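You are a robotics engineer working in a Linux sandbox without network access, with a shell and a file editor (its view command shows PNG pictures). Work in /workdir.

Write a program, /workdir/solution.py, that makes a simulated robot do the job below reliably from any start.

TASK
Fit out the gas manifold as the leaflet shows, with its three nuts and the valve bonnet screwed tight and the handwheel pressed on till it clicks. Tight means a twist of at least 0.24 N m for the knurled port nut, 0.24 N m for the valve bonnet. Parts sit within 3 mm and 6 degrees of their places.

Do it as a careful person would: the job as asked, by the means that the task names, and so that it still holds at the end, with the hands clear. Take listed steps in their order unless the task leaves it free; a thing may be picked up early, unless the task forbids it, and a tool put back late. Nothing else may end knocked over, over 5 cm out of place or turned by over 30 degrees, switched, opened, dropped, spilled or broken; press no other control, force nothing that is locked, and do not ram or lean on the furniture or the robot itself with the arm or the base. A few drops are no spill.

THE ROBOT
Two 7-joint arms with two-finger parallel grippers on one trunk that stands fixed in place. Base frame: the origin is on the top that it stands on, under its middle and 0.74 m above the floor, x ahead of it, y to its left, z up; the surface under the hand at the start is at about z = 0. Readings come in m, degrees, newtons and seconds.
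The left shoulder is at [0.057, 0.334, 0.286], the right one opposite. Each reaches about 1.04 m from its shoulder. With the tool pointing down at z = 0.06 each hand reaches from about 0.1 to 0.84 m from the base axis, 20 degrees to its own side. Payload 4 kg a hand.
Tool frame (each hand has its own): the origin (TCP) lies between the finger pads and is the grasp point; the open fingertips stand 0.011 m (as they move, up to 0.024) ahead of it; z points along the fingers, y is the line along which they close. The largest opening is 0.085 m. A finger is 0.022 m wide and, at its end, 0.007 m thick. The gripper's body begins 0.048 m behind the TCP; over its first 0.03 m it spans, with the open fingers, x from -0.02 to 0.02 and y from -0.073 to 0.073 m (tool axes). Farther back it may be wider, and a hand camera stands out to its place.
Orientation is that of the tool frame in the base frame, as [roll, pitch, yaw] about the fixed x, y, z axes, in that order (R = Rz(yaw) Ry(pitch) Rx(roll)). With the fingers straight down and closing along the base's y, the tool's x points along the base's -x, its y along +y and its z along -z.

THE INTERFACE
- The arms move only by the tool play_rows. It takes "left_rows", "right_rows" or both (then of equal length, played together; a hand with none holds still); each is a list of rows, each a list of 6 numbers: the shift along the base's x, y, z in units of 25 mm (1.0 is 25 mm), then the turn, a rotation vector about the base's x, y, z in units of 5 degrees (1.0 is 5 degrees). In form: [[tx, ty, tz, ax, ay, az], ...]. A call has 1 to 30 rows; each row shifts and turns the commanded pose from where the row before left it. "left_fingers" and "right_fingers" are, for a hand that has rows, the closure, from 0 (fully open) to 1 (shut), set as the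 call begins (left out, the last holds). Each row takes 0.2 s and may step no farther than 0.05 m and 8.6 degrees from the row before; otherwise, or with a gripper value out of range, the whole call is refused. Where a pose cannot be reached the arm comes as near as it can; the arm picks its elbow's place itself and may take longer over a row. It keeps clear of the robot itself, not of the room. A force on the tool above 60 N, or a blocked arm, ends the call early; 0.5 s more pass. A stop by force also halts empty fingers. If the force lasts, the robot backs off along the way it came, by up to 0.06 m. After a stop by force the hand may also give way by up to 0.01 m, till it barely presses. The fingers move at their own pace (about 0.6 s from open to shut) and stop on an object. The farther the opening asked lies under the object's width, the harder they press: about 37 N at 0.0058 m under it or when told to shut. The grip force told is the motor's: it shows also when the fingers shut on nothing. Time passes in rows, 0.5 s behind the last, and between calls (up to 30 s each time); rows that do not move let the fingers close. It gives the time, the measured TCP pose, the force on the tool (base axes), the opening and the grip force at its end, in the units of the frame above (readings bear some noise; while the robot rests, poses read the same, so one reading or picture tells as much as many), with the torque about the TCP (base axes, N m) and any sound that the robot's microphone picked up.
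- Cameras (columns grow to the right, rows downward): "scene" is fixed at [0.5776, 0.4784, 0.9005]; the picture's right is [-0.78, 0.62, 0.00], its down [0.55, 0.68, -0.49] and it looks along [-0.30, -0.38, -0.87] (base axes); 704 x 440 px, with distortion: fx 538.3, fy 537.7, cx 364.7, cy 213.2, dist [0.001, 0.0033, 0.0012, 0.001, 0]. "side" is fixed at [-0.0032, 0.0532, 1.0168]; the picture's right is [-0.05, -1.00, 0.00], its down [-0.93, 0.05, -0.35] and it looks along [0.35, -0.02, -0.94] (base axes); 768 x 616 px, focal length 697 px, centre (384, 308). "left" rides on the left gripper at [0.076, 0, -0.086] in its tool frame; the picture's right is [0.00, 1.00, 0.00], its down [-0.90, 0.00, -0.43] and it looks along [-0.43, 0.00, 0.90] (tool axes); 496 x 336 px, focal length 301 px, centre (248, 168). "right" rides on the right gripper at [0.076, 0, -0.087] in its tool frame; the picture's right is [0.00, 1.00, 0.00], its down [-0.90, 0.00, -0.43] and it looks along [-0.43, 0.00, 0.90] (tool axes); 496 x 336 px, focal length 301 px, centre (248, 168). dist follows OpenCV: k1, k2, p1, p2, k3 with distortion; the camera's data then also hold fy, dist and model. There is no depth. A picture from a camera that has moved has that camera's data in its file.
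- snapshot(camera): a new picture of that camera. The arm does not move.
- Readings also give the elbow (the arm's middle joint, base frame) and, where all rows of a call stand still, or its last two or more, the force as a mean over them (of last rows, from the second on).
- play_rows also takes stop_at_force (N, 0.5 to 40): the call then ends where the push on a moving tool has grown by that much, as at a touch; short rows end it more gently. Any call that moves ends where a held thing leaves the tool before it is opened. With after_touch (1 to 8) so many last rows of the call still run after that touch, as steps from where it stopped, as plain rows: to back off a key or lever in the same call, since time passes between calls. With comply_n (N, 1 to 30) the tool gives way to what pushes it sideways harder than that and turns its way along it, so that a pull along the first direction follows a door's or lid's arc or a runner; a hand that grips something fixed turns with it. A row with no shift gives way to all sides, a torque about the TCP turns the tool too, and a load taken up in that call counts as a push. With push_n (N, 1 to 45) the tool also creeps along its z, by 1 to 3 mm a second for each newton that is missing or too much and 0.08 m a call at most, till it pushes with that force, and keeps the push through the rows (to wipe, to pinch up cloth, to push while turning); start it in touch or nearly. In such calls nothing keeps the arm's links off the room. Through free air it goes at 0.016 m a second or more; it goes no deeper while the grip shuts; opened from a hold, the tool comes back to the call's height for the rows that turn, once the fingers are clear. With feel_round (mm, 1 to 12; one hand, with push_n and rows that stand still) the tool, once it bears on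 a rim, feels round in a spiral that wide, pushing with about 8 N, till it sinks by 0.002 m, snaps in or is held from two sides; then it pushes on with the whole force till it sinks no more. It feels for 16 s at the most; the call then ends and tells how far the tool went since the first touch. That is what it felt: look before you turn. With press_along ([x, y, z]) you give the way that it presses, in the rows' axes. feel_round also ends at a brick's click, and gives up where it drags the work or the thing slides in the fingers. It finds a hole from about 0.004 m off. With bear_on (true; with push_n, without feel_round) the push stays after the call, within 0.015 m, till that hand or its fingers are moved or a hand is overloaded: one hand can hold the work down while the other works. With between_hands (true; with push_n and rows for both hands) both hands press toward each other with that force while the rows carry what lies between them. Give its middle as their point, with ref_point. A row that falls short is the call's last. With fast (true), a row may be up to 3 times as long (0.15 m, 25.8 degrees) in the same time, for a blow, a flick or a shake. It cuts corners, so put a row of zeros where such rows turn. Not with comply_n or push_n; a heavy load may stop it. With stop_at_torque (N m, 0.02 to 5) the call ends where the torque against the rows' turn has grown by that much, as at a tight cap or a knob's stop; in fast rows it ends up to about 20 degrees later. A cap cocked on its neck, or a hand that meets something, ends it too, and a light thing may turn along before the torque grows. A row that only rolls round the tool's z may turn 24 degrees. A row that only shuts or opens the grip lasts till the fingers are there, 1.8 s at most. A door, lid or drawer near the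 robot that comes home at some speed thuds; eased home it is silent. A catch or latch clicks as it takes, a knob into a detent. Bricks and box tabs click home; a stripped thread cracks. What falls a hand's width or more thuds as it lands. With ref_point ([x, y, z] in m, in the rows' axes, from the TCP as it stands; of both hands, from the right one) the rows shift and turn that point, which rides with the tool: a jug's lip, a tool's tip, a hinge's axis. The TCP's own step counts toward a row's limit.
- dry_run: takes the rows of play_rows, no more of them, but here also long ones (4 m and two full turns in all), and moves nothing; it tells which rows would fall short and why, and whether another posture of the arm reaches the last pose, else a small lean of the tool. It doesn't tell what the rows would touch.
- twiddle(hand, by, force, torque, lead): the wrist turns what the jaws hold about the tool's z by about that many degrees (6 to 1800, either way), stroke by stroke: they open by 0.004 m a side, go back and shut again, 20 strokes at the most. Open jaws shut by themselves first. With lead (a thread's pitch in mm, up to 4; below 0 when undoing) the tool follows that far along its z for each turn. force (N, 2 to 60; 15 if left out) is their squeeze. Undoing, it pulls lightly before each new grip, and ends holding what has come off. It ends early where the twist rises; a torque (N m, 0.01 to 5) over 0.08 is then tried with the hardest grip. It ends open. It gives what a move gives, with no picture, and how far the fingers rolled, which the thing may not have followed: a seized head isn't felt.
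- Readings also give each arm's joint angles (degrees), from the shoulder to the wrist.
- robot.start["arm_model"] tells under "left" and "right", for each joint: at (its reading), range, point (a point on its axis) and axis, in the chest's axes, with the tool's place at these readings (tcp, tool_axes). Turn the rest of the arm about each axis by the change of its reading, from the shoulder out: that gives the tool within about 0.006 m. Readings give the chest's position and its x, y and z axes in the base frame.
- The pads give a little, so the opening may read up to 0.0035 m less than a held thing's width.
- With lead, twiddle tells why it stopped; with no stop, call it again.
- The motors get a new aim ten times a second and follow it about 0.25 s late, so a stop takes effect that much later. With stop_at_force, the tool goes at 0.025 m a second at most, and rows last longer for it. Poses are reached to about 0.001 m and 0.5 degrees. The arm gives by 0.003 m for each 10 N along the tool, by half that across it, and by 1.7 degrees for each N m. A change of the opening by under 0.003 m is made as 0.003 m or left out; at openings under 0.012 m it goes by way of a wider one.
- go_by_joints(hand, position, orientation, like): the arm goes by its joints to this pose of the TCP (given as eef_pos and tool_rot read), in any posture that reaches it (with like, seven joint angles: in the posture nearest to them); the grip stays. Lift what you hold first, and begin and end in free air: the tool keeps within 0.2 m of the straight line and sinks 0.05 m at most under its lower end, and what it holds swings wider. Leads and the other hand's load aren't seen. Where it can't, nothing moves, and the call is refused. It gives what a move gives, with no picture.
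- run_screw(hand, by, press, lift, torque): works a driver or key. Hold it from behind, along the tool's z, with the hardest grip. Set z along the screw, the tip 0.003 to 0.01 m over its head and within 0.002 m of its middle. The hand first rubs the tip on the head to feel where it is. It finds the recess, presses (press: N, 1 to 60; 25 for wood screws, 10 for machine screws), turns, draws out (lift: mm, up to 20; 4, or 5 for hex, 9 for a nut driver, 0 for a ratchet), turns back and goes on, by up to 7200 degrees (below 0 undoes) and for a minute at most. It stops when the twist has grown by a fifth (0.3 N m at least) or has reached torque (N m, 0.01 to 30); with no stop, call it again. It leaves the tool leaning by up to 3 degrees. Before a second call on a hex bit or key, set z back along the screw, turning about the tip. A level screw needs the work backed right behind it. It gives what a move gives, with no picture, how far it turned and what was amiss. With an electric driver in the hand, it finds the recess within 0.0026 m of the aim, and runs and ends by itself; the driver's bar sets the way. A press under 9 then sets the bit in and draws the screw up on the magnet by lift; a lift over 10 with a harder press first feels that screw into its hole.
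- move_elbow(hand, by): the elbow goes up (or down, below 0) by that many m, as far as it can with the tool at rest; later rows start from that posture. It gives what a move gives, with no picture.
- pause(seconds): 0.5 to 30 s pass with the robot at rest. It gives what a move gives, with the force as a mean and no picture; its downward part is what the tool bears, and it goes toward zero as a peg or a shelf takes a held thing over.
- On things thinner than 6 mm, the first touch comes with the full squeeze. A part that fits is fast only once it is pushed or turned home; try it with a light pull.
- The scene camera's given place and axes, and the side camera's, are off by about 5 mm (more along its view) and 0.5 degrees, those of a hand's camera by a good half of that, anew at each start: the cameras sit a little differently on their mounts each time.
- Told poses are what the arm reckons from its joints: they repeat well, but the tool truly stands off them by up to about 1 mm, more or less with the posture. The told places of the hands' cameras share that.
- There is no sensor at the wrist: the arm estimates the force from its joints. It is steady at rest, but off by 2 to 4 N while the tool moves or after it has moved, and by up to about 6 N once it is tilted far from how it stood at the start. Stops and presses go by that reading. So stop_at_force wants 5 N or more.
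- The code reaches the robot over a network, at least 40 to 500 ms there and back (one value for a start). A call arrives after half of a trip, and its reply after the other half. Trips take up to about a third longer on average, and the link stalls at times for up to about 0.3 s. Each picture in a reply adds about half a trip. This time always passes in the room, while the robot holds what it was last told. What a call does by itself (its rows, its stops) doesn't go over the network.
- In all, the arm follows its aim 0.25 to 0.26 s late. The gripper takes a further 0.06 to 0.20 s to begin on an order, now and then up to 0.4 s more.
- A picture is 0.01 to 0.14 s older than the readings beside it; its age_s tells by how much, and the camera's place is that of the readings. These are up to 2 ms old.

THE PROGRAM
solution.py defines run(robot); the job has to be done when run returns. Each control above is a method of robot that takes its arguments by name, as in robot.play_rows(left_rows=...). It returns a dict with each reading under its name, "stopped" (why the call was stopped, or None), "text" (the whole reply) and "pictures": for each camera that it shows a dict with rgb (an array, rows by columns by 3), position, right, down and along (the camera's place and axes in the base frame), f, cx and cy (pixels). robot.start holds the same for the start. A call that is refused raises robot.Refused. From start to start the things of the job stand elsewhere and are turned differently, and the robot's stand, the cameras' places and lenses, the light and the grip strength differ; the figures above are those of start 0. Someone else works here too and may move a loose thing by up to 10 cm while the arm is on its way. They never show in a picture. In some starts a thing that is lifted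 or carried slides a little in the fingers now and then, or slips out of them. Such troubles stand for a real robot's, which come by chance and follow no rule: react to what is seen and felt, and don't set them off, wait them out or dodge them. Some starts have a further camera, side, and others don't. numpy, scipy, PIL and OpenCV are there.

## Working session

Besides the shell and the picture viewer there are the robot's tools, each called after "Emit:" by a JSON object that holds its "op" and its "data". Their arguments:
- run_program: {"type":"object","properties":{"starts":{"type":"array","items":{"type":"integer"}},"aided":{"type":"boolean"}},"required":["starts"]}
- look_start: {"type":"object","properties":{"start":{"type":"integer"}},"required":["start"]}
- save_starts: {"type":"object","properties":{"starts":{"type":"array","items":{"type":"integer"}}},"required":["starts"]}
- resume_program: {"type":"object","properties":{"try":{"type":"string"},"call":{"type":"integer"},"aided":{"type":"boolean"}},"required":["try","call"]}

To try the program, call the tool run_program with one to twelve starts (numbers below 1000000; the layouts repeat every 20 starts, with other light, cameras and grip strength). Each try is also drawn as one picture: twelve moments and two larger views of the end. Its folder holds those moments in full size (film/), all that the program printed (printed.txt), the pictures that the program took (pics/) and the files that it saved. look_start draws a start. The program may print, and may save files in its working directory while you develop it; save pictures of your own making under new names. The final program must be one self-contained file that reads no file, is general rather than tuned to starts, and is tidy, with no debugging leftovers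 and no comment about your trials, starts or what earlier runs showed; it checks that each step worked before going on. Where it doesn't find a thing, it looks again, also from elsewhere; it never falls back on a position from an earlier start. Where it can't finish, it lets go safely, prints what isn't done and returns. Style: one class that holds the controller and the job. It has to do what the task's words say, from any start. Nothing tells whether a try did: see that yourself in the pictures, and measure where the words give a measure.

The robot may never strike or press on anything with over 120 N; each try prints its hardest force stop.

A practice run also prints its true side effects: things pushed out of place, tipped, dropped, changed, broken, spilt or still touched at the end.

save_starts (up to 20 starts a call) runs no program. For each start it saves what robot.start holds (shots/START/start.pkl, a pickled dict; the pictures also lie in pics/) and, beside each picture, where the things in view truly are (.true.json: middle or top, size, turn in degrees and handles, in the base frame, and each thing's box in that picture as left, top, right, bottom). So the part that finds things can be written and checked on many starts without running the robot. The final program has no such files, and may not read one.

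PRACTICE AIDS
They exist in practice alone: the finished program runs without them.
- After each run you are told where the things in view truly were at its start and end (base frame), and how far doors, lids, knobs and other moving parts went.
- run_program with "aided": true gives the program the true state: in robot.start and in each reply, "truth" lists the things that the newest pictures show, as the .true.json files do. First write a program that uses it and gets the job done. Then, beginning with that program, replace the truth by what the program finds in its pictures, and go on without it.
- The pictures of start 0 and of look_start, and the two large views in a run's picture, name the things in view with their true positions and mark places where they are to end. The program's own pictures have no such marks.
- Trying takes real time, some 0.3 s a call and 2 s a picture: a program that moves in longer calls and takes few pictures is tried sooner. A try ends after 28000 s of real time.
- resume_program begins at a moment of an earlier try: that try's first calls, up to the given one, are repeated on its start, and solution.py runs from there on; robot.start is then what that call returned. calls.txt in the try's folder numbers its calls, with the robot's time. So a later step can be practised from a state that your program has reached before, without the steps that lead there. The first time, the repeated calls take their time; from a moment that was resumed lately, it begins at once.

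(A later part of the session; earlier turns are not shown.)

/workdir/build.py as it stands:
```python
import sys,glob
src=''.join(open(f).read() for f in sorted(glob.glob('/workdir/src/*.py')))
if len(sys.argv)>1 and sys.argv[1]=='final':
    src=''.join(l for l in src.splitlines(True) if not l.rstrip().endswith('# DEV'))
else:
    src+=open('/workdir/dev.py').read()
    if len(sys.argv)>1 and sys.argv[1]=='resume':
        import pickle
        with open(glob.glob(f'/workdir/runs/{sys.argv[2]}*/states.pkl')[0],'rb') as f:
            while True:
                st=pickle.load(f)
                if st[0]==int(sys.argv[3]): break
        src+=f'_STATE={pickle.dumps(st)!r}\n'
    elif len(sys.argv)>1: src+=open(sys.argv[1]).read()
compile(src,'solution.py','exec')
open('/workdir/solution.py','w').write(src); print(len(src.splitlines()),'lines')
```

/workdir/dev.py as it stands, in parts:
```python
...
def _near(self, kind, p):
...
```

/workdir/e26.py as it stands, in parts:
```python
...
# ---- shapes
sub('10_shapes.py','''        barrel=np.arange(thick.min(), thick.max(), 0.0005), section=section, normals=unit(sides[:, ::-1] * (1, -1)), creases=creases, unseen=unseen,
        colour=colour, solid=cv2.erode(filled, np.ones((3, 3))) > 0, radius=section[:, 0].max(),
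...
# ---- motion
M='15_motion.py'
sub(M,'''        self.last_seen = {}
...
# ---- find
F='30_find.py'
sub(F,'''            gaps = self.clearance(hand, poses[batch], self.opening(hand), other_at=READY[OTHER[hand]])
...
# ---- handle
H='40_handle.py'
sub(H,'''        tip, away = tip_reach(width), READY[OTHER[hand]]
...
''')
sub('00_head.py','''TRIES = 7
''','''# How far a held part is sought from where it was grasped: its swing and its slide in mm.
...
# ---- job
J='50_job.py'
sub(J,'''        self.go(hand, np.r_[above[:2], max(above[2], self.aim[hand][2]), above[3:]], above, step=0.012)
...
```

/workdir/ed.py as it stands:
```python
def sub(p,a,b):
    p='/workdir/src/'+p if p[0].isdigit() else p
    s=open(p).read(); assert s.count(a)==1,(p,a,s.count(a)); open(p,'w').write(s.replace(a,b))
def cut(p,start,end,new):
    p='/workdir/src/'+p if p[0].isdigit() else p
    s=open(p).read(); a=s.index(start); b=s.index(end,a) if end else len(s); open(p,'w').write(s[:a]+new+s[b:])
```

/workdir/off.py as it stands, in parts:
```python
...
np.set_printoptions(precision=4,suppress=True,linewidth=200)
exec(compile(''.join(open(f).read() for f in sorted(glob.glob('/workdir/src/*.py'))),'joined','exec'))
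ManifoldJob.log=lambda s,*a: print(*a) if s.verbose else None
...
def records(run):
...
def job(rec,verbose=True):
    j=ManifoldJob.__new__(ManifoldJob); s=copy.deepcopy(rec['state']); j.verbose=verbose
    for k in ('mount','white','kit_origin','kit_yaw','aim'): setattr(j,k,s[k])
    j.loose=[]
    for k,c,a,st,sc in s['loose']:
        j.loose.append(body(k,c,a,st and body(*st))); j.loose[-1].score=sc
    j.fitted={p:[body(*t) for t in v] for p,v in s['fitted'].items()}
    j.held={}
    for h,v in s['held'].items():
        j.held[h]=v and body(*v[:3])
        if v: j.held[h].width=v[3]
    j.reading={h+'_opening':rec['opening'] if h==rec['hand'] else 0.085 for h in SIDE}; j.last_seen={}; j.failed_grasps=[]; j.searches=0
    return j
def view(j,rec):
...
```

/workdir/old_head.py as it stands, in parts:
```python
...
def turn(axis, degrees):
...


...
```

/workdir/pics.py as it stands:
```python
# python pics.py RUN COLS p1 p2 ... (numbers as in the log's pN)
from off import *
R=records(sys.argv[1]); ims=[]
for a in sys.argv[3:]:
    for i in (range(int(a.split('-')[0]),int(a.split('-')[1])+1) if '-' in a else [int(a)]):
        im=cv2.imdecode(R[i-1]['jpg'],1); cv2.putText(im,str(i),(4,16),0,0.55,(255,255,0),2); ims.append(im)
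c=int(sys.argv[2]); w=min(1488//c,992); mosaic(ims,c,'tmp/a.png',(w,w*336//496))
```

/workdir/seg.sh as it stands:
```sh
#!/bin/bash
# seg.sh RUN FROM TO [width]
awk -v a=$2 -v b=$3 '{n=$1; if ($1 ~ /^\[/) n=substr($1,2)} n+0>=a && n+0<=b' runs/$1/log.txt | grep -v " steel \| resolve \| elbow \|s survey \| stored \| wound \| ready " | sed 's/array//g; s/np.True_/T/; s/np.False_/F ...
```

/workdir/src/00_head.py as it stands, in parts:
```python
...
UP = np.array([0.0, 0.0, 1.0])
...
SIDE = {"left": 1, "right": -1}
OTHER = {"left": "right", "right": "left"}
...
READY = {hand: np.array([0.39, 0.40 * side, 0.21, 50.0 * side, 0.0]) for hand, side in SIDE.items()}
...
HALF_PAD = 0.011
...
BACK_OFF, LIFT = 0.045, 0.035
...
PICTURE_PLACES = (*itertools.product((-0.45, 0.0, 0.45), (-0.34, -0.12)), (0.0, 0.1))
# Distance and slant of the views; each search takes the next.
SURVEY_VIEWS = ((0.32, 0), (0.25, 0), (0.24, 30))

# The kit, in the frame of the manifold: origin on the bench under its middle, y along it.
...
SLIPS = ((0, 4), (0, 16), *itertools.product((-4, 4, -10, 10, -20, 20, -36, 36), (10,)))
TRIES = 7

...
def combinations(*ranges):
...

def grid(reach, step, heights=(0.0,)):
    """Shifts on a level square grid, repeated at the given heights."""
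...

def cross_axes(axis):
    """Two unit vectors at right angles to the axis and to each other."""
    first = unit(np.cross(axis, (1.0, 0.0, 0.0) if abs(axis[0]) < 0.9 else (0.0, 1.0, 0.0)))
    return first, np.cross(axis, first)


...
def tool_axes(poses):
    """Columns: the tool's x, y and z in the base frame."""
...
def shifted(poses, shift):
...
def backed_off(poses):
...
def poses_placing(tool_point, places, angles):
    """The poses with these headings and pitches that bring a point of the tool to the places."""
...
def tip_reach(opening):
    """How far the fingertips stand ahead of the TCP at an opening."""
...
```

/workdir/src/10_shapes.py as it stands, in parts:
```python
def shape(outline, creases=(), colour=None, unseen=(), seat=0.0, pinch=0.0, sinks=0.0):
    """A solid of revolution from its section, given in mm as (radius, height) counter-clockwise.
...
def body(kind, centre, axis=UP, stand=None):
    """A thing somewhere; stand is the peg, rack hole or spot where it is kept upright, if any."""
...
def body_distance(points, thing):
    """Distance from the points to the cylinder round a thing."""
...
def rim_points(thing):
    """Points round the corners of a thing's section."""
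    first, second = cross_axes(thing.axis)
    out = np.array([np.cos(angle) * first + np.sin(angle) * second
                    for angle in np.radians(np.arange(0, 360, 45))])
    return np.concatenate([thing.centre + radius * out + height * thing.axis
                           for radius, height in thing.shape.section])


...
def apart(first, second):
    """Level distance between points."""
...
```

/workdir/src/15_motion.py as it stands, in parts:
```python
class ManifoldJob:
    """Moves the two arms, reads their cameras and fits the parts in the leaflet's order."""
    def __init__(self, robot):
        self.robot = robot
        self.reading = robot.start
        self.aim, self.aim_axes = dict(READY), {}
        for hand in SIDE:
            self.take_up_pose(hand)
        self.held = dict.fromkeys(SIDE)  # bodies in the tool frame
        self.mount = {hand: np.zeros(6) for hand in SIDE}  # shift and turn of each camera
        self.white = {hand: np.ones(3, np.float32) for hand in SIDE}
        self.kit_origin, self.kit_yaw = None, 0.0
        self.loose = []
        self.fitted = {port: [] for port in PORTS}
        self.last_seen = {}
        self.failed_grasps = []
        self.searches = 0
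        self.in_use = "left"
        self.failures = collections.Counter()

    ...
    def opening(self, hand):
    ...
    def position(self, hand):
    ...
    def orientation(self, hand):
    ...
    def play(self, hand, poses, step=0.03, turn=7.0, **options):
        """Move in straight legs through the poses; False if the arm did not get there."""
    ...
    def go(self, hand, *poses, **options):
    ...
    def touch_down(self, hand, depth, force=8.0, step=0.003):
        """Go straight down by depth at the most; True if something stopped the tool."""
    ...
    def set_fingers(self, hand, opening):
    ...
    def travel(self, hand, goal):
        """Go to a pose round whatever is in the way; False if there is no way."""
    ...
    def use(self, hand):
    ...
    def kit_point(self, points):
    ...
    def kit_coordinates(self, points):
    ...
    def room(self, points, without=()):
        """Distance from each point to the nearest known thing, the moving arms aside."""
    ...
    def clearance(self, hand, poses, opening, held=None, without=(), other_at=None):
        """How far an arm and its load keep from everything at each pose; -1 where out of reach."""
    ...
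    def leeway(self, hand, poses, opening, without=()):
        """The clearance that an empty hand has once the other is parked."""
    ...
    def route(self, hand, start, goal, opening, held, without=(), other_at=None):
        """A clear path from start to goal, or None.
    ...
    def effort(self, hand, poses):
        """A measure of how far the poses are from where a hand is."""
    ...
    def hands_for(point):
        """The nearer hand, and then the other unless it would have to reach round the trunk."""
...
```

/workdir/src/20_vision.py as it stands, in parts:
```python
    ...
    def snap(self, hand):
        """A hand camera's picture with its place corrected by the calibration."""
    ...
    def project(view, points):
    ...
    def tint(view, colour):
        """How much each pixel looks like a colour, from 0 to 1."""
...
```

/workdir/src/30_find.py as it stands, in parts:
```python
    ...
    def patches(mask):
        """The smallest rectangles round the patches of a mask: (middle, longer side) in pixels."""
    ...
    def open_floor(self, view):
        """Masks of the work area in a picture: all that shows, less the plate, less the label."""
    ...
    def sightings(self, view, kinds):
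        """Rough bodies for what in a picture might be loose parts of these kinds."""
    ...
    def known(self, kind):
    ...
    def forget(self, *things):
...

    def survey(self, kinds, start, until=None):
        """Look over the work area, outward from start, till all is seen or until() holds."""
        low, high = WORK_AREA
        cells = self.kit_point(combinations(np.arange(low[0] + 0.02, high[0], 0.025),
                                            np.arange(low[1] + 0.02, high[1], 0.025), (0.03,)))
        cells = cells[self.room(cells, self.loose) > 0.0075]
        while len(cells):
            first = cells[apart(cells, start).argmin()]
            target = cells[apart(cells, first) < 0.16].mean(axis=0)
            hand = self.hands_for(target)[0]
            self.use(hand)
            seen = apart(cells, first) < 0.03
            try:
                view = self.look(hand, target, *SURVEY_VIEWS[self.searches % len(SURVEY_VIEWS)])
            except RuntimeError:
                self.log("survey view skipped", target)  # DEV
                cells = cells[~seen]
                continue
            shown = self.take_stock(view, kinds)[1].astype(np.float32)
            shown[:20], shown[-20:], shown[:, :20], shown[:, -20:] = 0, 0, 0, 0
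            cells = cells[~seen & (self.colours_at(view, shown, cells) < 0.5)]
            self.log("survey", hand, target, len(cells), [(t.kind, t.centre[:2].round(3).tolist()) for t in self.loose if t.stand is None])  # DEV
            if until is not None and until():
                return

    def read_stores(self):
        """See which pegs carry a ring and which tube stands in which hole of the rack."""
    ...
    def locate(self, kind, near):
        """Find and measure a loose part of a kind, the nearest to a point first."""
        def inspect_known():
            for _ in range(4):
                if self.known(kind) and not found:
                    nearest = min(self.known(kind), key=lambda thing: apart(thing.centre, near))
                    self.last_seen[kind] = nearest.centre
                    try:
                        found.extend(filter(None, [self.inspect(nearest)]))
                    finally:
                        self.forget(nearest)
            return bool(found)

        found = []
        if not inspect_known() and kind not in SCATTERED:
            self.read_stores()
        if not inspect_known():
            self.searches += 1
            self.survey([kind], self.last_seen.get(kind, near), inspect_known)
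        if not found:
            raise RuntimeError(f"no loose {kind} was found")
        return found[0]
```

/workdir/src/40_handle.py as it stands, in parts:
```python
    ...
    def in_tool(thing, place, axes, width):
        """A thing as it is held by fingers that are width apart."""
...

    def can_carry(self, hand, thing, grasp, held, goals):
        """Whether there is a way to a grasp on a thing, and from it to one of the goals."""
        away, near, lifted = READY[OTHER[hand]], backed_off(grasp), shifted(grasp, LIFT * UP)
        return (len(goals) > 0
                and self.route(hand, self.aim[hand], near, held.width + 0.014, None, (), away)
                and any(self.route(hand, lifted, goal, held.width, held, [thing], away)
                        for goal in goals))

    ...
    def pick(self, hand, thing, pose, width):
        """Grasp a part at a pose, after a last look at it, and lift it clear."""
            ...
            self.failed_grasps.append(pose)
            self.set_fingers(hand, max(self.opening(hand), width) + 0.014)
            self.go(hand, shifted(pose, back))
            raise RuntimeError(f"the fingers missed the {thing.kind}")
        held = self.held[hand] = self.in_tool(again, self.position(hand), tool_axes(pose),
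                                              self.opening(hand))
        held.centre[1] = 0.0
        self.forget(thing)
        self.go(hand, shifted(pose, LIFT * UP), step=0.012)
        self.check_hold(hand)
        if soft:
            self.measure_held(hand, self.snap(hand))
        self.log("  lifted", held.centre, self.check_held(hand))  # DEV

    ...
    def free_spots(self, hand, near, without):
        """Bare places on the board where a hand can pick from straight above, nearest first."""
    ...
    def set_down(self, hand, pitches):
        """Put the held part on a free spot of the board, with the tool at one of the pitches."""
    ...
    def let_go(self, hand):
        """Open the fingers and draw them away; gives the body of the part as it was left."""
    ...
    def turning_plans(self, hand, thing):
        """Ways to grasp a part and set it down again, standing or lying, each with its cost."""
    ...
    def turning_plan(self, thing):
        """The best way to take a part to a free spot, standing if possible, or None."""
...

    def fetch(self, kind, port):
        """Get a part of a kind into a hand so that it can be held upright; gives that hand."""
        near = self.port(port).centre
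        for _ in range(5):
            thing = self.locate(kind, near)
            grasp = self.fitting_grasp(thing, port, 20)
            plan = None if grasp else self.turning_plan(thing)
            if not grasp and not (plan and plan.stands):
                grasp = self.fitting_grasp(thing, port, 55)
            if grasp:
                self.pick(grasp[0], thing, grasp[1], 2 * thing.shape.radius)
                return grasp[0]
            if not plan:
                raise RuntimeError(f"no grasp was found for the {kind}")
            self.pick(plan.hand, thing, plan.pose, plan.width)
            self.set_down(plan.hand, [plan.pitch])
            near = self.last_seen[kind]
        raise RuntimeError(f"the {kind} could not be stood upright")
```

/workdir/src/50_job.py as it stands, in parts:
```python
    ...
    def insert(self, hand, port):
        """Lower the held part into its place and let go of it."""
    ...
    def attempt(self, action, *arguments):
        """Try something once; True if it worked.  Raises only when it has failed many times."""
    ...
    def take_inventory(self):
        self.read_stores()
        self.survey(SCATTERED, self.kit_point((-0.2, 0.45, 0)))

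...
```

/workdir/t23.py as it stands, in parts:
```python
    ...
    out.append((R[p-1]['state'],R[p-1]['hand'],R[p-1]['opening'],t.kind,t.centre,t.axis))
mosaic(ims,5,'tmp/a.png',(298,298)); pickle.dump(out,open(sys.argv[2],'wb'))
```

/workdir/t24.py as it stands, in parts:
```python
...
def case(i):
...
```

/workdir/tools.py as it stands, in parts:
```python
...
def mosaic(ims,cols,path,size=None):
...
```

```bash
cd /workdir; grep -hE "green|gripped 0.01[45]" runs/025_*/log.txt runs/024_*/log.txt runs/026_start44/log.txt | cut -c1-150 | head -50; python - <<'EOF'
import sys; sys.path.insert(0,'/workdir')
from off import *
ims=[]
for run,ps in (('026_start48',(39,40,52,53,60,61,85,86,93,94,95)),('026_start44',(39,))):
    R=records(run)
    for i in ps:
        im=cv2.imdecode(R[i-1]['jpg'],1)[90:250,168:328]; im=cv2.resize(im,None,fx=2.2,fy=2.2,interpolation=cv2.INTER_CUBIC); cv2.putText(im,str(i),(4,16),0,0.55,(255,255,0),2); ims.append(im)
mosaic(ims,4,'tmp/a.png',(352,352))
EOF
```

```text
105 p38 206s  gripped 0.0144 [ 0.0002 0. -0.0006] 1.1
107 p39 207s  green 0.2802 | TRUE held [0.0004 0.0006 0.0207] tilt 8 age 0
101 p37 177s  gripped 0.0145 [ 0.0002 -0.0008 -0.0001] 2.0
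103 p38 179s  green 0.2560 | TRUE held [-0.0004 -0.0007 0.0226] tilt 0 age 0
130 p39 229s  gripped 0.0151 [-0.0009 0.0013 0.0001] 5.4
197 p55 338s  gripped 0.0148 [ 0.0001 -0.0002 -0.0006] 1.7
199 p56 340s  green 0.3321 
201 p57 346s  green 0.1937 
699 p141 1245s  gripped 0.014 [-0.0008 -0. 0.0001] 19.5
```

View /workdir/tmp/a.png

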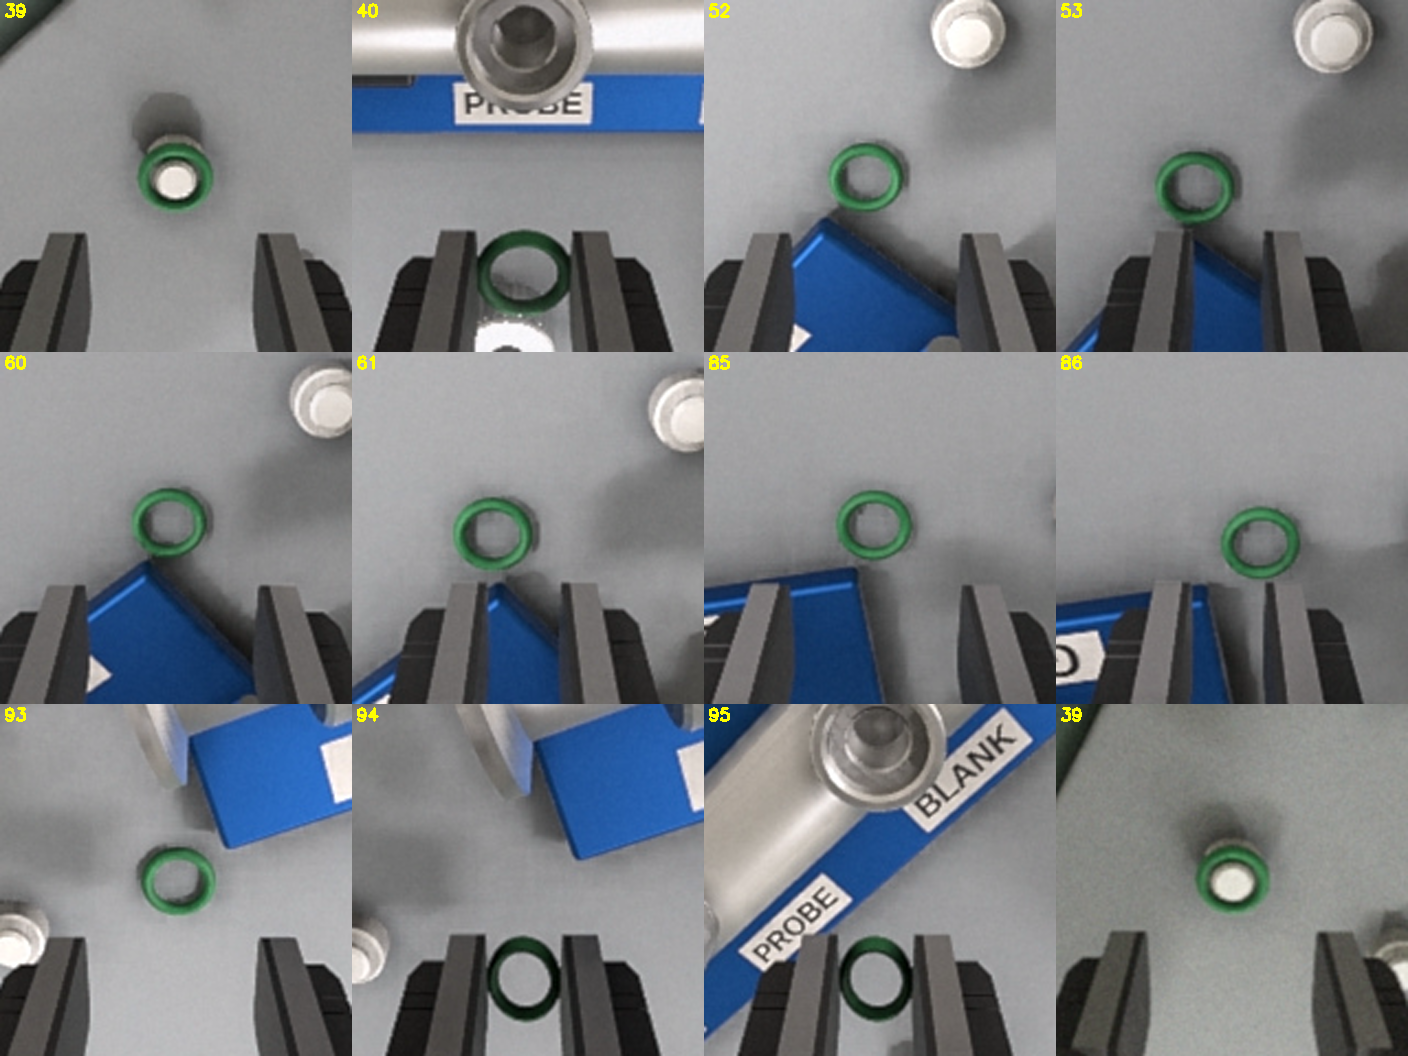

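```bash
cd /workdir; ./seg.sh 026_start48 216 275 130 | grep -vE "steel|stored|elbow" | cut -c1-120; python pics.py 026_start48 3 64 65 66 131 132 134; cat x6.py
```

```text
216 p61 385s  green .0 
216 p61 385s LOST ring [.3131 .2102 .0699] .014
216 p61 385s TROUBLE the ring is not in the fingers
217 p61 388s STEP ('ring', 'BLANK')
257 p78 468s TROUBLE no loose ring was found
257 p78 468s STEP ('ring', 'BLANK')
271 p84 491s inspected ring [.3064 .2069 .0119] 5.9151e-06 [-. -. 1.] .6731 
271 p84 491s grasp left [ .3064 .2069 .0347 350. . ] 1.9310e-06 6.9778
274 p85 496s  last look [ .0006 -.0001 . ] .8150 [ .0005 -.0002 -.0012]

# stress test: drop rings and tubes again and again; tube sightings come from the truth
_plain_sightings = ManifoldJob.sightings
def _sightings(self, view, kinds):
    tubes = [k for k in kinds if k in TUBES.values()] if _TRUE_TUBES else []
    found, shown = _plain_sightings(self, view, [k for k in kinds if k not in tubes])
    for kind in tubes:
        t = _near(self, kind, view.place)
        if t is not None and self.in_sight(view, np.array([t['centre']]), 10)[0]:
            found.append(body(kind, np.array(t['centre']) + (0.003, -0.003, 0))); found[-1].score = 1.0
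    return found, shown
ManifoldJob.sightings = _sightings
_TRUE_TUBES = True
_HIDE = []
_plain_known, _plain_stores = ManifoldJob.known, ManifoldJob.read_stores
ManifoldJob.known = lambda self, kind: [t for t in _plain_known(self, kind) if not (_HIDE and t.stand)]
ManifoldJob.read_stores = lambda self: None if _HIDE else _plain_stores(self)
def _stress(self):
    rng = np.random.default_rng(int(self.robot.start['pictures']['left']['rgb'].sum() % 100000))
    for action in (self.prepare, self.take_inventory):
        while not self.attempt(action): continue
    for kind, port in [('ring', 'GAS'), *((t, p) for p, t in TUBES.items())]:
        for cycle in range(4):
            self.log('STEP', kind, cycle)
            self.failures.clear()
            for k in range(3):
                if self.attempt(self.fetch, kind, port): break
            else:
                self.log('RESULT failed', kind, cycle); break
            hand = self.in_use
            self.measure_held(hand, self.snap(hand)) if not (kind == 'ring' and cycle) else None
            self.log('RESULT got', kind, cycle, 'tries', k + 1, self.check_held(hand))
            held = self.held[hand]
            for _ in range(30):
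                place = self.kit_point((rng.uniform(-0.12, 0.08), rng.uniform(0.0, 0.33), rng.uniform(0.06, 0.16) - held.shape.foot * 0.7))
                if self.travel(hand, poses_placing(held.centre, place, np.r_[self.aim[hand][3], self.aim[hand][4]])): break
            if cycle == 3:
                self.attempt(self.empty_hands); break
            self.set_fingers(hand, held.width + 0.012)
            self.command('pause', seconds=1.0)
            self.held[hand] = None; self.last_seen[kind] = self.position(hand)
            if kind == 'ring': _HIDE.append(1)
            self.log('INJECT drop', kind, self.kit_coordinates(self.position(hand)))
        _HIDE.clear()
ManifoldJob.run = _stress
```

View /workdir/tmp/a.png

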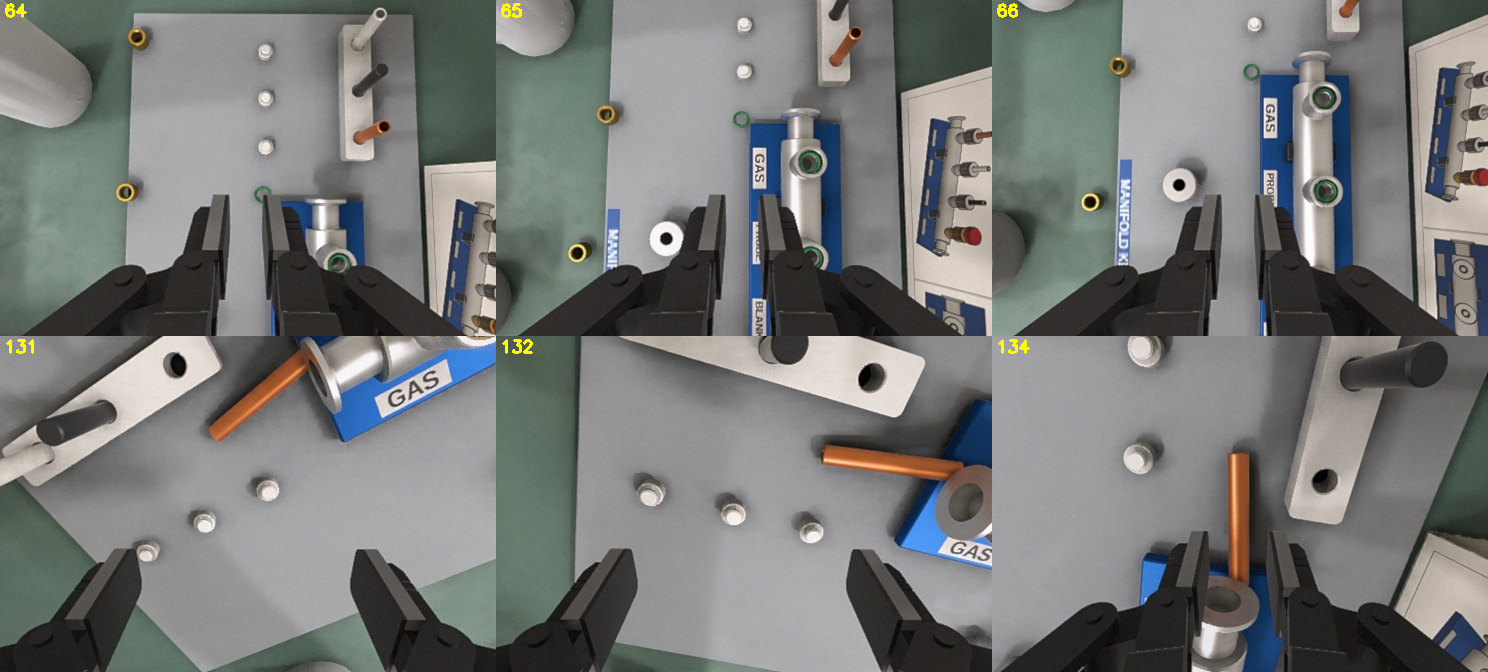

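```bash
cd /workdir; python - <<'EOF'
import sys; sys.path.insert(0,'/workdir')
from off import *
R=records('026_start48'); ims=[]
P=np.array([0.3064,0.2069,0.012])
for i in (65,66,81,82):
    r=R[i-1]; j=job(r,False); v=view(j,r); u=j.project(v,P).round().astype(int)
    shown=j.open_floor(v)[0]; t=j.tint(v,'green')
    print(i,u,np.linalg.norm(v.place-P).round(3),[(s.centre.round(3)) for s in j.sightings(v,['ring'])[0]],[(p.round(),round(s,1)) for p,s in j.patches((t>0.6)&shown) if np.linalg.norm(p-u)<30], j.white['left'])
    c=lambda im: cv2.resize(im[u[1]-20:u[1]+20,u[0]-20:u[0]+20].astype(np.uint8),(200,200),interpolation=cv2.INTER_NEAREST)
    if min(u)>20:
        ims+=[c(np.clip(v.rgb,0,255)),c(np.dstack([t*255]*3)),c(np.dstack([(t>0.6)*255,shown*255,shown*0]))]
        lg=np.log(v.rgb+8); sub=(lg[...,1]-lg[...,0])[u[1]-12:u[1]+12,u[0]-12:u[0]+12]; k=np.unravel_index(sub.argmax(),sub.shape); print(sub.max(), v.rgb[u[1]-12+k[0],u[0]-12+k[1]])
mosaic(ims,6,'tmp/a.png',(200,200))
EOF
```

```text
65 [244 118] 0.348 [] [] [1.0044 1.0031 0.9925]
0.618345 [ 33.3842  68.803  122.4692]
66 [258  71] 0.365 [] [] [1.0044 1.0031 0.9925]
0.5513947 [ 38.5596  72.8122 117.9472]
81 [232  76] 0.271 [array([0.307, 0.207, 0.012])] [(array([232.,  76.]), 21.5)] [1.0044 1.0031 0.9925]
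0.5360079 [ 61.6128 110.9801  74.7956]
82 [248  60] 0.191 [array([0.306, 0.207, 0.012])] [(array([248.,  60.]), 33.0)] [1.0044 1.0031 0.9925]
0.6736603 [ 52.5703 110.8029  69.2866]
```

View /workdir/tmp/a.png

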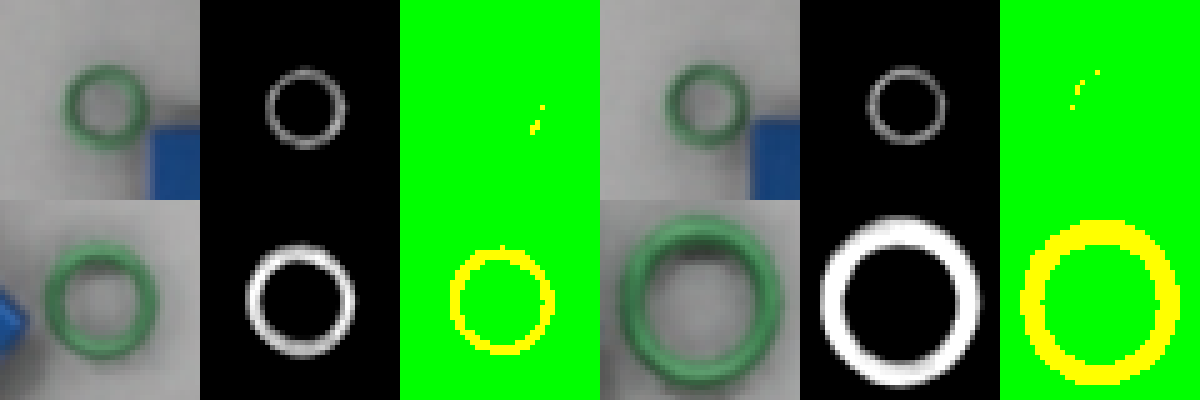

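```bash
cd /workdir; cp -r src tmp/src_026; cat > e27.py <<'EOF'
from ed import *
sub('00_head.py','''# Distance and slant of the views; each search takes the next.
SURVEY_VIEWS = ((0.32, 0), (0.25, 0), (0.24, 30))
''','''# Distance and slant of the views: for the first look round, and for each search in turn.
OVERVIEW, SEARCH_VIEWS = (0.32, 0), ((0.24, 0), (0.23, 30), (0.20, 15), (0.24, 42))
''')
sub('00_head.py','TRIES = 7','TRIES = 12')
sub('00_head.py','''def cross_axes(axis):''','''def star(*lengths):
    """Level shifts of the given lengths in all directions."""
    angles = np.radians(np.arange(0, 360, 22.5))
    return np.concatenate([length * np.c_[np.cos(angles), np.sin(angles), 0 * angles]
                           for length in lengths])


def cross_axes(axis):''')
sub('10_shapes.py','''    """Points round the corners of a thing's section."""
    first, second = cross_axes(thing.axis)
''','''    """Points round the corners of a thing's section and along its barrel."""
    first, second = cross_axes(thing.axis)
    circles = [*thing.shape.section, *((thing.shape.radius, z) for z in thing.shape.barrel[50::26])]
''')
sub('10_shapes.py','for radius, height in thing.shape.section])','for radius, height in circles])')
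F='30_find.py'
sub(F,'def survey(self, kinds, start, until=None):','def survey(self, kinds, start, distance, slant, until=None):')
sub(F,'*SURVEY_VIEWS[self.searches % len(SURVEY_VIEWS)])','distance, slant)')
sub(F,'''            self.searches += 1
            self.survey([kind], self.last_seen.get(kind, near), inspect_known)
''','''            views = SEARCH_VIEWS[self.searches[kind] % len(SEARCH_VIEWS)]
            self.searches[kind] += 1
            self.survey([kind], self.last_seen.get(kind, near), *views, inspect_known)
''')
sub(F,'''            raise RuntimeError(f"no loose {kind} was found")
''','''            raise RuntimeError(f"no loose {kind} was found")
        self.searches[kind] = 0
''')
sub('15_motion.py','self.searches = 0','self.searches = collections.Counter()')
sub('50_job.py','self.kit_point((-0.2, 0.45, 0)))','self.kit_point((-0.2, 0.45, 0)), *OVERVIEW)')
H='40_handle.py'
sub(H,'''    def can_carry(self''','''    def slide_gaps(self, hand, thing, pose, held, slides):
        """The least clearance of a hand that slides a part by each of the shifts and lifts it."""
        shares = np.linspace(0.2, 1, 5)[:, None, None]
        shifts = np.concatenate([shares * slides + 0.002 * UP, slides + shares * LIFT * UP])
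        poses = shifted(np.tile(pose, (*shifts.shape[:2], 1)), shifts).reshape(-1, 5)
        gaps = self.clearance(hand, poses, held.width, held, [thing], READY[OTHER[hand]])
        return gaps.reshape(len(shifts), -1).min(axis=0)

    def way_out(self, hand, thing, grasp, held):
        """The poses that lift a grasped part, after drawing it out from under what is over it."""
        slides = np.r_[np.zeros((1, 3)), star(0.015, 0.03, 0.045)]
        if thing.stand is not None or self.slide_gaps(hand, thing, grasp, held, slides[:1])[0] > 0:
            return [shifted(grasp, LIFT * UP)]
        gaps = np.minimum(self.slide_gaps(hand, thing, grasp, held, slides), 0.002)
        slide = slides[(gaps - 0.02 * np.linalg.norm(slides, axis=1)).argmax()]
        self.log("  way out", slide, gaps[0], gaps.max())  # DEV
        return [shifted(grasp, slide + height * UP) for height in (0.001, LIFT)]

    def can_carry(self''')
sub(H,'''        away, near, lifted = READY[OTHER[hand]], backed_off(grasp), shifted(grasp, LIFT * UP)
''','''        away, near = READY[OTHER[hand]], backed_off(grasp)
        lifted = self.way_out(hand, thing, grasp, held)[-1]
''')
sub(H,'''        self.go(hand, shifted(pose, LIFT * UP), step=0.012)
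''','''        self.go(hand, *self.way_out(hand, thing, pose, held), step=0.012)
''')
sub(H,'''    def fetch(self''','''    def drag_clear(self, thing):
        """Draw a part to where it has more room, with the shut fingertips pressing on its top."""
        points, slides = rim_points(thing), star(0.03, 0.05)
        points = points[points[:, 2] > points[:, 2].max() - 0.0006]
        choices = combinations(range(len(points)), range(0, 360, 15), (0, -20, 20, -35, 35))
        lowest_edge = np.outer(np.sign(choices[:, 2]), (-HALF_PAD, 0, 0)) + tip_reach(0.0) * UP
        poses = poses_placing(lowest_edge, points[choices[:, 0].astype(int)], choices[:, 1:])
        ends = (thing.centre + slides)[:, None] + grid(0.015, 0.015, (0.03, 0.05))
        roominess = np.minimum(self.room(ends, [thing]).min(axis=1), 0.03)
        for hand in self.hands_for(thing.centre):
            spare = np.minimum(self.leeway(hand, shifted(poses, 0.005 * UP), 0.0, [thing]), 0.008)
            spare[self.leeway(hand, poses, 0.0, [thing]) < 0.001] = -1
            cost = (self.effort(hand, poses) + np.abs(choices[:, 2]) / 5 - 1000 * spare
                    + 100 * apart(poses, thing.centre))
            for pose in poses[[index for index in cost.argsort()[:30] if spare[index] > 0]]:
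                held = self.in_tool(thing, pose[:3], tool_axes(pose), 0.0)
                gaps = np.minimum(self.slide_gaps(hand, thing, pose, held, slides), 0.001)
                slide = slides[(10 * gaps + roominess - 0.1 * apart(slides, 0 * UP)).argmax()]
                self.use(hand)
                self.set_fingers(hand, 0.0)
                if gaps.max() > -0.002 and self.travel(hand, shifted(pose, 0.02 * UP)):
                    self.log("drag", hand, pose, slide, gaps.max(), spare.max())  # DEV
                    self.touch_down(hand, 0.024, 6.0, 0.002)
                    pressing = shifted(self.aim[hand], -0.001 * UP)
                    self.play(hand, [pressing, shifted(pressing, slide)], 0.004, stop_at_force=15.0)
                    self.log("  dragged", self.position(hand) - pose[:3], self.reading[hand + "_wrist_force"])  # DEV
                    thing.centre = thing.centre + (self.position(hand) - pose[:3]) * (0.6, 0.6, 0)
                    self.go(hand, shifted(self.aim[hand], LIFT * UP), step=0.012)
                    return
        raise RuntimeError(f"no grasp was found for the {thing.kind}")

    def fetch(self''')
sub(H,'''            if not plan:
                raise RuntimeError(f"no grasp was found for the {kind}")
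            self.pick(plan.hand, thing, plan.pose, plan.width)
            self.set_down(plan.hand, [plan.pitch])
            near = self.last_seen[kind]
''','''            if plan:
                self.pick(plan.hand, thing, plan.pose, plan.width)
                self.set_down(plan.hand, [plan.pitch])
            else:
                self.drag_clear(thing)
            near = self.last_seen[kind]
''')
sub('/workdir/off.py',"j.searches=0","j.searches=collections.Counter()")
EOF
python e27.py; cat t24.py; cat > t26.py <<'EOF'
from t24 import *
class Done(Exception): pass
def dry(j,t):
    j.use=lambda h:None; j.set_fingers=lambda h,o:None
    j.travel=lambda h,g: j.route(h,READY[h],g,0.0,None,(),READY[OTHER[h]]) is not None
    def td(*a): raise Done
    j.touch_down=td; j.verbose=True; t0=time.time()
    print(t.kind,j.kit_coordinates(t.centre).round(3),t.axis.round(2))
    try: j.drag_clear(t)
    except Done: pass
    except RuntimeError as e: print(e)
    print(f'  {time.time()-t0:.1f}s')
if __name__=='__main__':
    for i in range(11):
        j,t=case(i)
        j.forget(*(o for o in j.loose if o is not t and (body_distance(o.centre,t)<0.7*o.shape.radius or (j.kit_coordinates(o.centre)[0]>0.115 and abs(j.kit_coordinates(o.centre)[1])<0.2))))
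        dry(j,t)
    R=records('026_start48')
    j=job(R[139]); j.aim={h:READY[h].copy() for h in SIDE}
    j.forget(*j.known('copper pipe')); print([(o.kind,o.centre.round(3).tolist(),bool(o.stand)) for o in j.loose])
    t=body('copper pipe',[0.3879,0.2482,0.0168],[0.2365,-0.9713,0.0]); j.loose.append(t); dry(j,t)
    j=job(R[132]); j.aim={h:READY[h].copy() for h in SIDE}
    j.forget(*j.known('copper pipe'))
    t=body('copper pipe',[0.3701,0.2345,0.0232],[0.1648,-0.9722,0.1665]); j.loose.append(t); j.turning_plan(t)
EOF
python t26.py 2>&1 | cut -c1-400
```

```text
from off import *
C=pickle.load(open('tmp/nograsp.pkl','rb'))
def case(i):
    s,hand,opening,kind,c,a=C[i]
    j=job(dict(state=s,hand=hand,opening=opening),False); j.loose=[t for t in j.loose if not (t.kind==kind and apart(t.centre,c)<0.03)]
    t=body(kind,c,a); j.loose.append(t); return j,t
if __name__=='__main__':
  for i in map(int,sys.argv[1:]):
    j,t=case(i); t0=time.time()
    print(i,t.kind,'loose near',[(x.kind,j.kit_coordinates(x.centre).round(2).tolist()) for x in j.loose if x is not t and apart(x.centre,t.centre)<0.1])
    for hand in j.hands_for(t.centre):
        plans=sorted(j.turning_plans(hand,t),key=lambda p:p.cost)
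        print('  ',hand,len(plans),f'{time.time()-t0:.0f}s')
        for p in plans[:1]:
            held=j.in_tool(t,p.pose[:3],tool_axes(p.pose),p.width); away=READY[OTHER[hand]]
            spots=j.free_spots(hand,t.centre,[t])[::3]; goals=j.resting_poses(hand,held,p.pitch,spots,[t])
            print('     ',p.pose.round(3),p.width,p.pitch,round(p.cost,1),'spots',len(spots),'goals',len(goals),'to',j.route(hand,j.aim[hand],backed_off(p.pose),p.width+0.014,None,(),away) is not None,
              'gap lifted',j.clearance(hand,shifted(p.pose,LIFT*UP)[None],p.width,held,[t],away),'from',[j.route(hand,shifted(p.pose,LIFT*UP),g,p.width,held,[t],away) is not None for g in goals[:12:4]],f'{time.time()-t0:.0f}s',flush=True)
copper pipe [0.066 0.153 0.026] [-0.93  0.29  0.23]
no grasp was found for the copper pipe
  0.1s
ceramic tube [0.031 0.045 0.061] [ 0. -0.  1.]
drag right [  0.4478  -0.0285   0.1242 300.       0.    ] [0.05 0.   0.  ] 0.001 0.008
  0.6s
blanking rod [ 0.126 -0.022  0.012] [0.   1.   0.02]
drag right [  0.5376  -0.0763   0.0447 120.      35.    ] [0.   0.03 0.  ] 0.0009109550429453691 0.005305720933869345
  0.2s
ring [0.016 0.227 0.012] [0. 0. 1.]
drag left [ 0.4222  0.2077  0.0377 45.      0.    ] [-0.0277  0.0115  0.    ] 0.001 0.005452181297193633
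  1.2s
copper pipe [0.097 0.059 0.017] [-0.84 -0.55  0.  ]
drag left [0.5125 0.04   0.0477 0.     0.    ] [0.   0.03 0.  ] 0.001 0.008
  0.2s
ring [0.042 0.09  0.024] [ 0. -0.  1.]
drag left [  0.4638   0.1198   0.0498 180.       0.    ] [0.03 0.   0.  ] 0.001 0.008
  0.5s
copper pipe [-0.037  0.078  0.061] [0. 0. 1.]
drag left [  0.3821   0.1078   0.1241 195.       0.    ] [-0.0277  0.0115  0.    ] 0.001 0.008
  0.6s
copper pipe [0.061 0.194 0.017] [-0.92  0.39  0.  ]
drag left [  0.4767   0.2239   0.0473 240.       0.    ] [ 0.0212 -0.0212  0.    ] 0.001 0.008
  0.3s
ceramic tube [0.063 0.12  0.026] [-0.77 -0.6   0.22]
no grasp was found for the ceramic tube
  0.2s
ring [-0.031  0.006  0.024] [-0. -0.  1.]
no grasp was found for the ring
  0.8s
copper pipe [0.031 0.186 0.023] [-0.72 -0.66  0.21]
no grasp was found for the copper pipe
  0.1s
[('nut', [0.233, 0.074, 0.022], False), ('nut', [0.158, -0.201, 0.022], False), ('nut', [0.218, -0.33, 0.022], False), ('handwheel', [0.385, -0.22, 0.019], False), ('poppet', [0.333, -0.227, 0.023], False), ('bonnet', [0.369, -0.324, 0.03], False), ('handwheel', [0.378, -0.244, 0.019], False), ('ceramic tube', [0.411, 0.268, 0.049], True), ('blanking rod', [0.411, 0.32, 0.049], True), ('ceramic tu
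copper pipe [0.022 0.218 0.017] [ 0.24 -0.97  0.  ]
drag left [  0.3788   0.2857   0.0471 180.       0.    ] [-0.0354  0.0354  0.    ] 0.001 0.00616817077758958
  0.2s
```

```bash
cd /workdir; python - <<'EOF'
from ed import *
sub('40_handle.py','''        points = points[points[:, 2] > points[:, 2].max() - 0.0006]
        choices = combinations(range(len(points)), range(0, 360, 15), (0, -20, 20, -35, 35))
''','''        heights = points @ (UP - thing.axis * thing.axis[2] * (abs(thing.axis[2]) < 0.7))
        points = points[heights > heights.max() - 0.0006]
        choices = combinations(range(len(points)), range(0, 360, 15), range(-30, 31, 10))
''')
EOF
cat >> t26.py <<'EOF'
    print([(o.kind,o.centre.round(3).tolist(),bool(o.stand)) for o in j.loose if apart(o.centre,t.centre)<0.15])
    for hand in j.hands_for(t.centre):
        plans=sorted(j.turning_plans(hand,t),key=lambda p:p.cost); print(hand,len(plans),[p.pose.round(3) for p in plans[:3]])
EOF
python t26.py 2>&1 | cut -c1-600
```

```text
copper pipe [0.066 0.153 0.026] [-0.93  0.29  0.23]
drag left [  0.4825   0.0819   0.0563 165.       0.    ] [0.03 0.   0.  ] 0.001 0.008
  0.3s
ceramic tube [0.031 0.045 0.061] [ 0. -0.  1.]
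drag right [  0.4478  -0.0285   0.1242 300.       0.    ] [0.05 0.   0.  ] 0.001 0.008
  0.8s
blanking rod [ 0.126 -0.022  0.012] [0.   1.   0.02]
drag right [  0.5387  -0.096    0.0448  60.     -30.    ] [0.   0.03 0.  ] 0.0009836325886493395 0.004504849996756781
  0.5s
ring [0.016 0.227 0.012] [0. 0. 1.]
drag left [ 0.419   0.203   0.0392 45.     10.    ] [-0.0277  0.0115  0.    ] 0.001 0.008
  0.7s
copper pipe [0.097 0.059 0.017] [-0.84 -0.55  0.  ]
drag left [0.5125 0.04   0.0477 0.     0.    ] [0.   0.03 0.  ] 0.001 0.008
  0.3s
ring [0.042 0.09  0.024] [ 0. -0.  1.]
drag left [  0.4638   0.1198   0.0498 180.       0.    ] [0.03 0.   0.  ] 0.001 0.008
  0.8s
copper pipe [-0.037  0.078  0.061] [0. 0. 1.]
drag left [  0.3821   0.1078   0.1241 195.       0.    ] [-0.0277  0.0115  0.    ] 0.001 0.008
  0.9s
copper pipe [0.061 0.194 0.017] [-0.92  0.39  0.  ]
drag left [  0.4767   0.2239   0.0473 240.       0.    ] [ 0.0212 -0.0212  0.    ] 0.001 0.008
  0.3s
ceramic tube [0.063 0.12  0.026] [-0.77 -0.6   0.22]
drag left [  0.4786   0.1522   0.0555 225.       0.    ] [0.03 0.   0.  ] 0.001 0.008
  0.5s
ring [-0.031  0.006  0.024] [-0. -0.  1.]
drag right [  0.3194  -0.1137   0.0513 180.     -10.    ] [-0.0462  0.0191  0.    ] 0.001 0.0024975129405344666
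  0.7s
copper pipe [0.031 0.186 0.023] [-0.72 -0.66  0.21]
no grasp was found for the copper pipe
  4.4s
[('nut', [0.233, 0.074, 0.022], False), ('nut', [0.158, -0.201, 0.022], False), ('nut', [0.218, -0.33, 0.022], False), ('handwheel', [0.385, -0.22, 0.019], False), ('poppet', [0.333, -0.227, 0.023], False), ('bonnet', [0.369, -0.324, 0.03], False), ('handwheel', [0.378, -0.244, 0.019], False), ('ceramic tube', [0.411, 0.268, 0.049], True), ('blanking rod', [0.411, 0.32, 0.049], True), ('ceramic tube', [0.411, 0.372, 0.049], True)]
copper pipe [0.022 0.218 0.017] [ 0.24 -0.97  0.  ]
drag left [ 0.3783  0.2597  0.0487 15.     10.    ] [-0.0354  0.0354  0.    ] 0.001 0.008
  0.3s
[('ceramic tube', [0.411, 0.268, 0.049], True), ('blanking rod', [0.411, 0.32, 0.049], True), ('ceramic tube', [0.411, 0.372, 0.049], True), ('bonnet', [0.37, 0.244, 0.03], False), ('copper pipe', [0.37, 0.234, 0.023], False)]
left 0 []
right 0 []
```

```bash
cd /workdir; python - <<'EOF'
from ed import *
H='40_handle.py'
cut(H,'    def slide_gaps(','    def way_out','''    def slide_gaps(self, hand, thing, pose, held, slides):
        """The least clearance of a part that is slid by each of the shifts and then lifted.

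        It is -1 where the arm itself would touch something.
        """
        shares = np.linspace(0.2, 1, 5)[:, None, None]
        shifts = np.concatenate([shares * slides + 0.002 * UP, slides + shares * LIFT * UP])
        poses = shifted(np.tile(pose, (*shifts.shape[:2], 1)), shifts).reshape(-1, 5)
        gaps = self.clearance(hand, poses, held.width, held, [thing], READY[OTHER[hand]])
        gaps[self.leeway(hand, poses, held.width, [thing]) < 0] = -1
        return gaps.reshape(len(shifts), -1).min(axis=0)

''')
sub(H,'gaps.max() > -0.002 and','gaps.max() > -1 and')
sub(H,'(0.6, 0.6, 0)','(0.8, 0.8, 0)')
EOF
sed -i "s/j.forget(\*j.known('copper pipe'))$/j.forget(*j.known('copper pipe'),*j.known('bonnet'))/" t26.py; python t26.py 2>&1 | tail -12 | cut -c1-250
cat > x7.py <<'EOF'

# experiment: ways to pinch a flat ring, and dragging
def _true(self, kind, p): return np.array(_near(self, kind, p)['centre'])
def _exp(self):
    rng = np.random.default_rng(5)
    for action in (self.prepare, self.take_inventory):
        while not self.attempt(action): continue
    while not self.attempt(self.fetch, 'ring', 'GAS'): pass
    hand = self.in_use
    self.set_down(hand, [0])
    ring = self.loose[-1]; home = ring.centre.copy(); heading = self.aim[hand][3]
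    for rep in range(6):
        for rise, squeeze in ((1, 5), (0, 5), (0, 3), (1, 3), (0, 8), (-1, 4), (1, 12)):
            self.set_fingers(hand, 0.033); self.snap(hand)
            c = _true(self, 'ring', home)
            pose = np.r_[c[:2], 0.0347, heading + rng.uniform(-15, 15), 0]
            pose[:3] += tool_axes(pose)[:, 1] * rng.choice([-0.0012, 0.0012])
            self.go(hand, shifted(pose, 0.03 * UP)); self.play(hand, [pose], step=0.004, stop_at_force=8.0)
            touched = self.touch_down(hand, 0.003, 6.0, 0.001); z = self.position(hand)[2]
            if touched and rise: self.go(hand, shifted(self.aim[hand], 0.001 * rise * UP))
            self.set_fingers(hand, 0.019 - squeeze / 1000)
            g = (self.opening(hand), self.reading[hand + '_grip_force'], self.position(hand)[2], self.reading[hand + '_wrist_force'][2], round(float((self.position(hand) - c) @ tool_axes(pose)[:, 1]), 4))
            self.go(hand, shifted(pose, LIFT * UP), step=0.012); self.snap(hand)
            t = _near(self, 'ring', self.position(hand))
            self.log('TRY', rise, squeeze, 'OK' if t['centre'][2] > 0.03 else 'FAIL', touched, z, g, self.opening(hand), (t['centre'] - self.position(hand)) @ self.orientation(hand), t.get('tilt'))
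            if t['centre'][2] > 0.03:
                self.go(hand, np.r_[home[:2], 0.037, pose[3:]], step=0.012); self.set_fingers(hand, 0.033); self.go(hand, shifted(self.aim[hand], LIFT * UP))
    for kind in ('ring', 'copper pipe'):
        if kind != 'ring':
            self.set_fingers(hand, 0.05); self.snap(hand)
            while not self.attempt(self.fetch, kind, 'GAS'): pass
            hand = self.in_use; held = self.held[hand]
            spot = self.free_spots(hand, self.kit_point((-0.12, 0.1, 0)), ())[0]
            self.travel(hand, poses_placing(held.centre, spot + 0.055 * UP, np.r_[self.aim[hand][3], 25])); self.let_go(hand)
        for rep in range(4):
            if kind == 'ring': self.loose = [t for t in self.loose if not (t.kind == 'ring' and t.stand)] ; self.read_stores = lambda: None
            try:
                thing = self.locate(kind, home); before = _true(self, kind, thing.centre)
                self.drag_clear(thing); self.snap(self.in_use)
                self.log('DRAG', kind, _true(self, kind, thing.centre) - before)
            except RuntimeError as e: self.log('TROUBLE', e)
        self.__dict__.pop('read_stores', None); self.read_stores()
ManifoldJob.run = _exp
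EOF
python build.py x7.py
```

```text
copper pipe [0.031 0.186 0.023] [-0.72 -0.66  0.21]
drag left [  0.4061   0.0768   0.0506 210.       0.    ] [ 0.0462 -0.0191  0.    ] -0.005217666601362775 0.00776053109457428
  1.0s
[('nut', [0.233, 0.074, 0.022], False), ('nut', [0.158, -0.201, 0.022], False), ('nut', [0.218, -0.33, 0.022], False), ('handwheel', [0.385, -0.22, 0.019], False), ('poppet', [0.333, -0.227, 0.023], False), ('bonnet', [0.369, -0.324, 0.03], False), (
copper pipe [0.022 0.218 0.017] [ 0.24 -0.97  0.  ]
drag left [ 0.3783  0.2597  0.0487 15.     10.    ] [-0.0354  0.0354  0.    ] 0.001 0.008
  0.3s
  way out [-0.045  0.     0.   ] -0.01705711278821133 -0.0034619927534487865
turning plan {'cost': np.float64(24.38904524568475), 'hand': 'left', 'pose': array([  0.3689,   0.2417,   0.0436, -80.3791,   5.    ]), 'width': np.float64(0.011699999999999999), 'pitch': 10, 'stands': np.False_} [-0.0091  0.      0.0196]
[('ceramic tube', [0.411, 0.268, 0.049], True), ('blanking rod', [0.411, 0.32, 0.049], True), ('ceramic tube', [0.411, 0.372, 0.049], True), ('copper pipe', [0.37, 0.234, 0.023], False)]
left 6 [array([  0.369,   0.242,   0.044, -80.379,   5.   ]), array([  0.369,   0.242,   0.044, -80.379,   5.   ]), array([  0.369,   0.242,   0.044, -80.379,   5.   ])]
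right 3 [array([  0.369,   0.242,   0.044, -80.379,   5.   ]), array([  0.369,   0.242,   0.044, -80.379,   5.   ]), array([  0.369,   0.242,   0.044, -80.379,   5.   ])]
2009 lines
```

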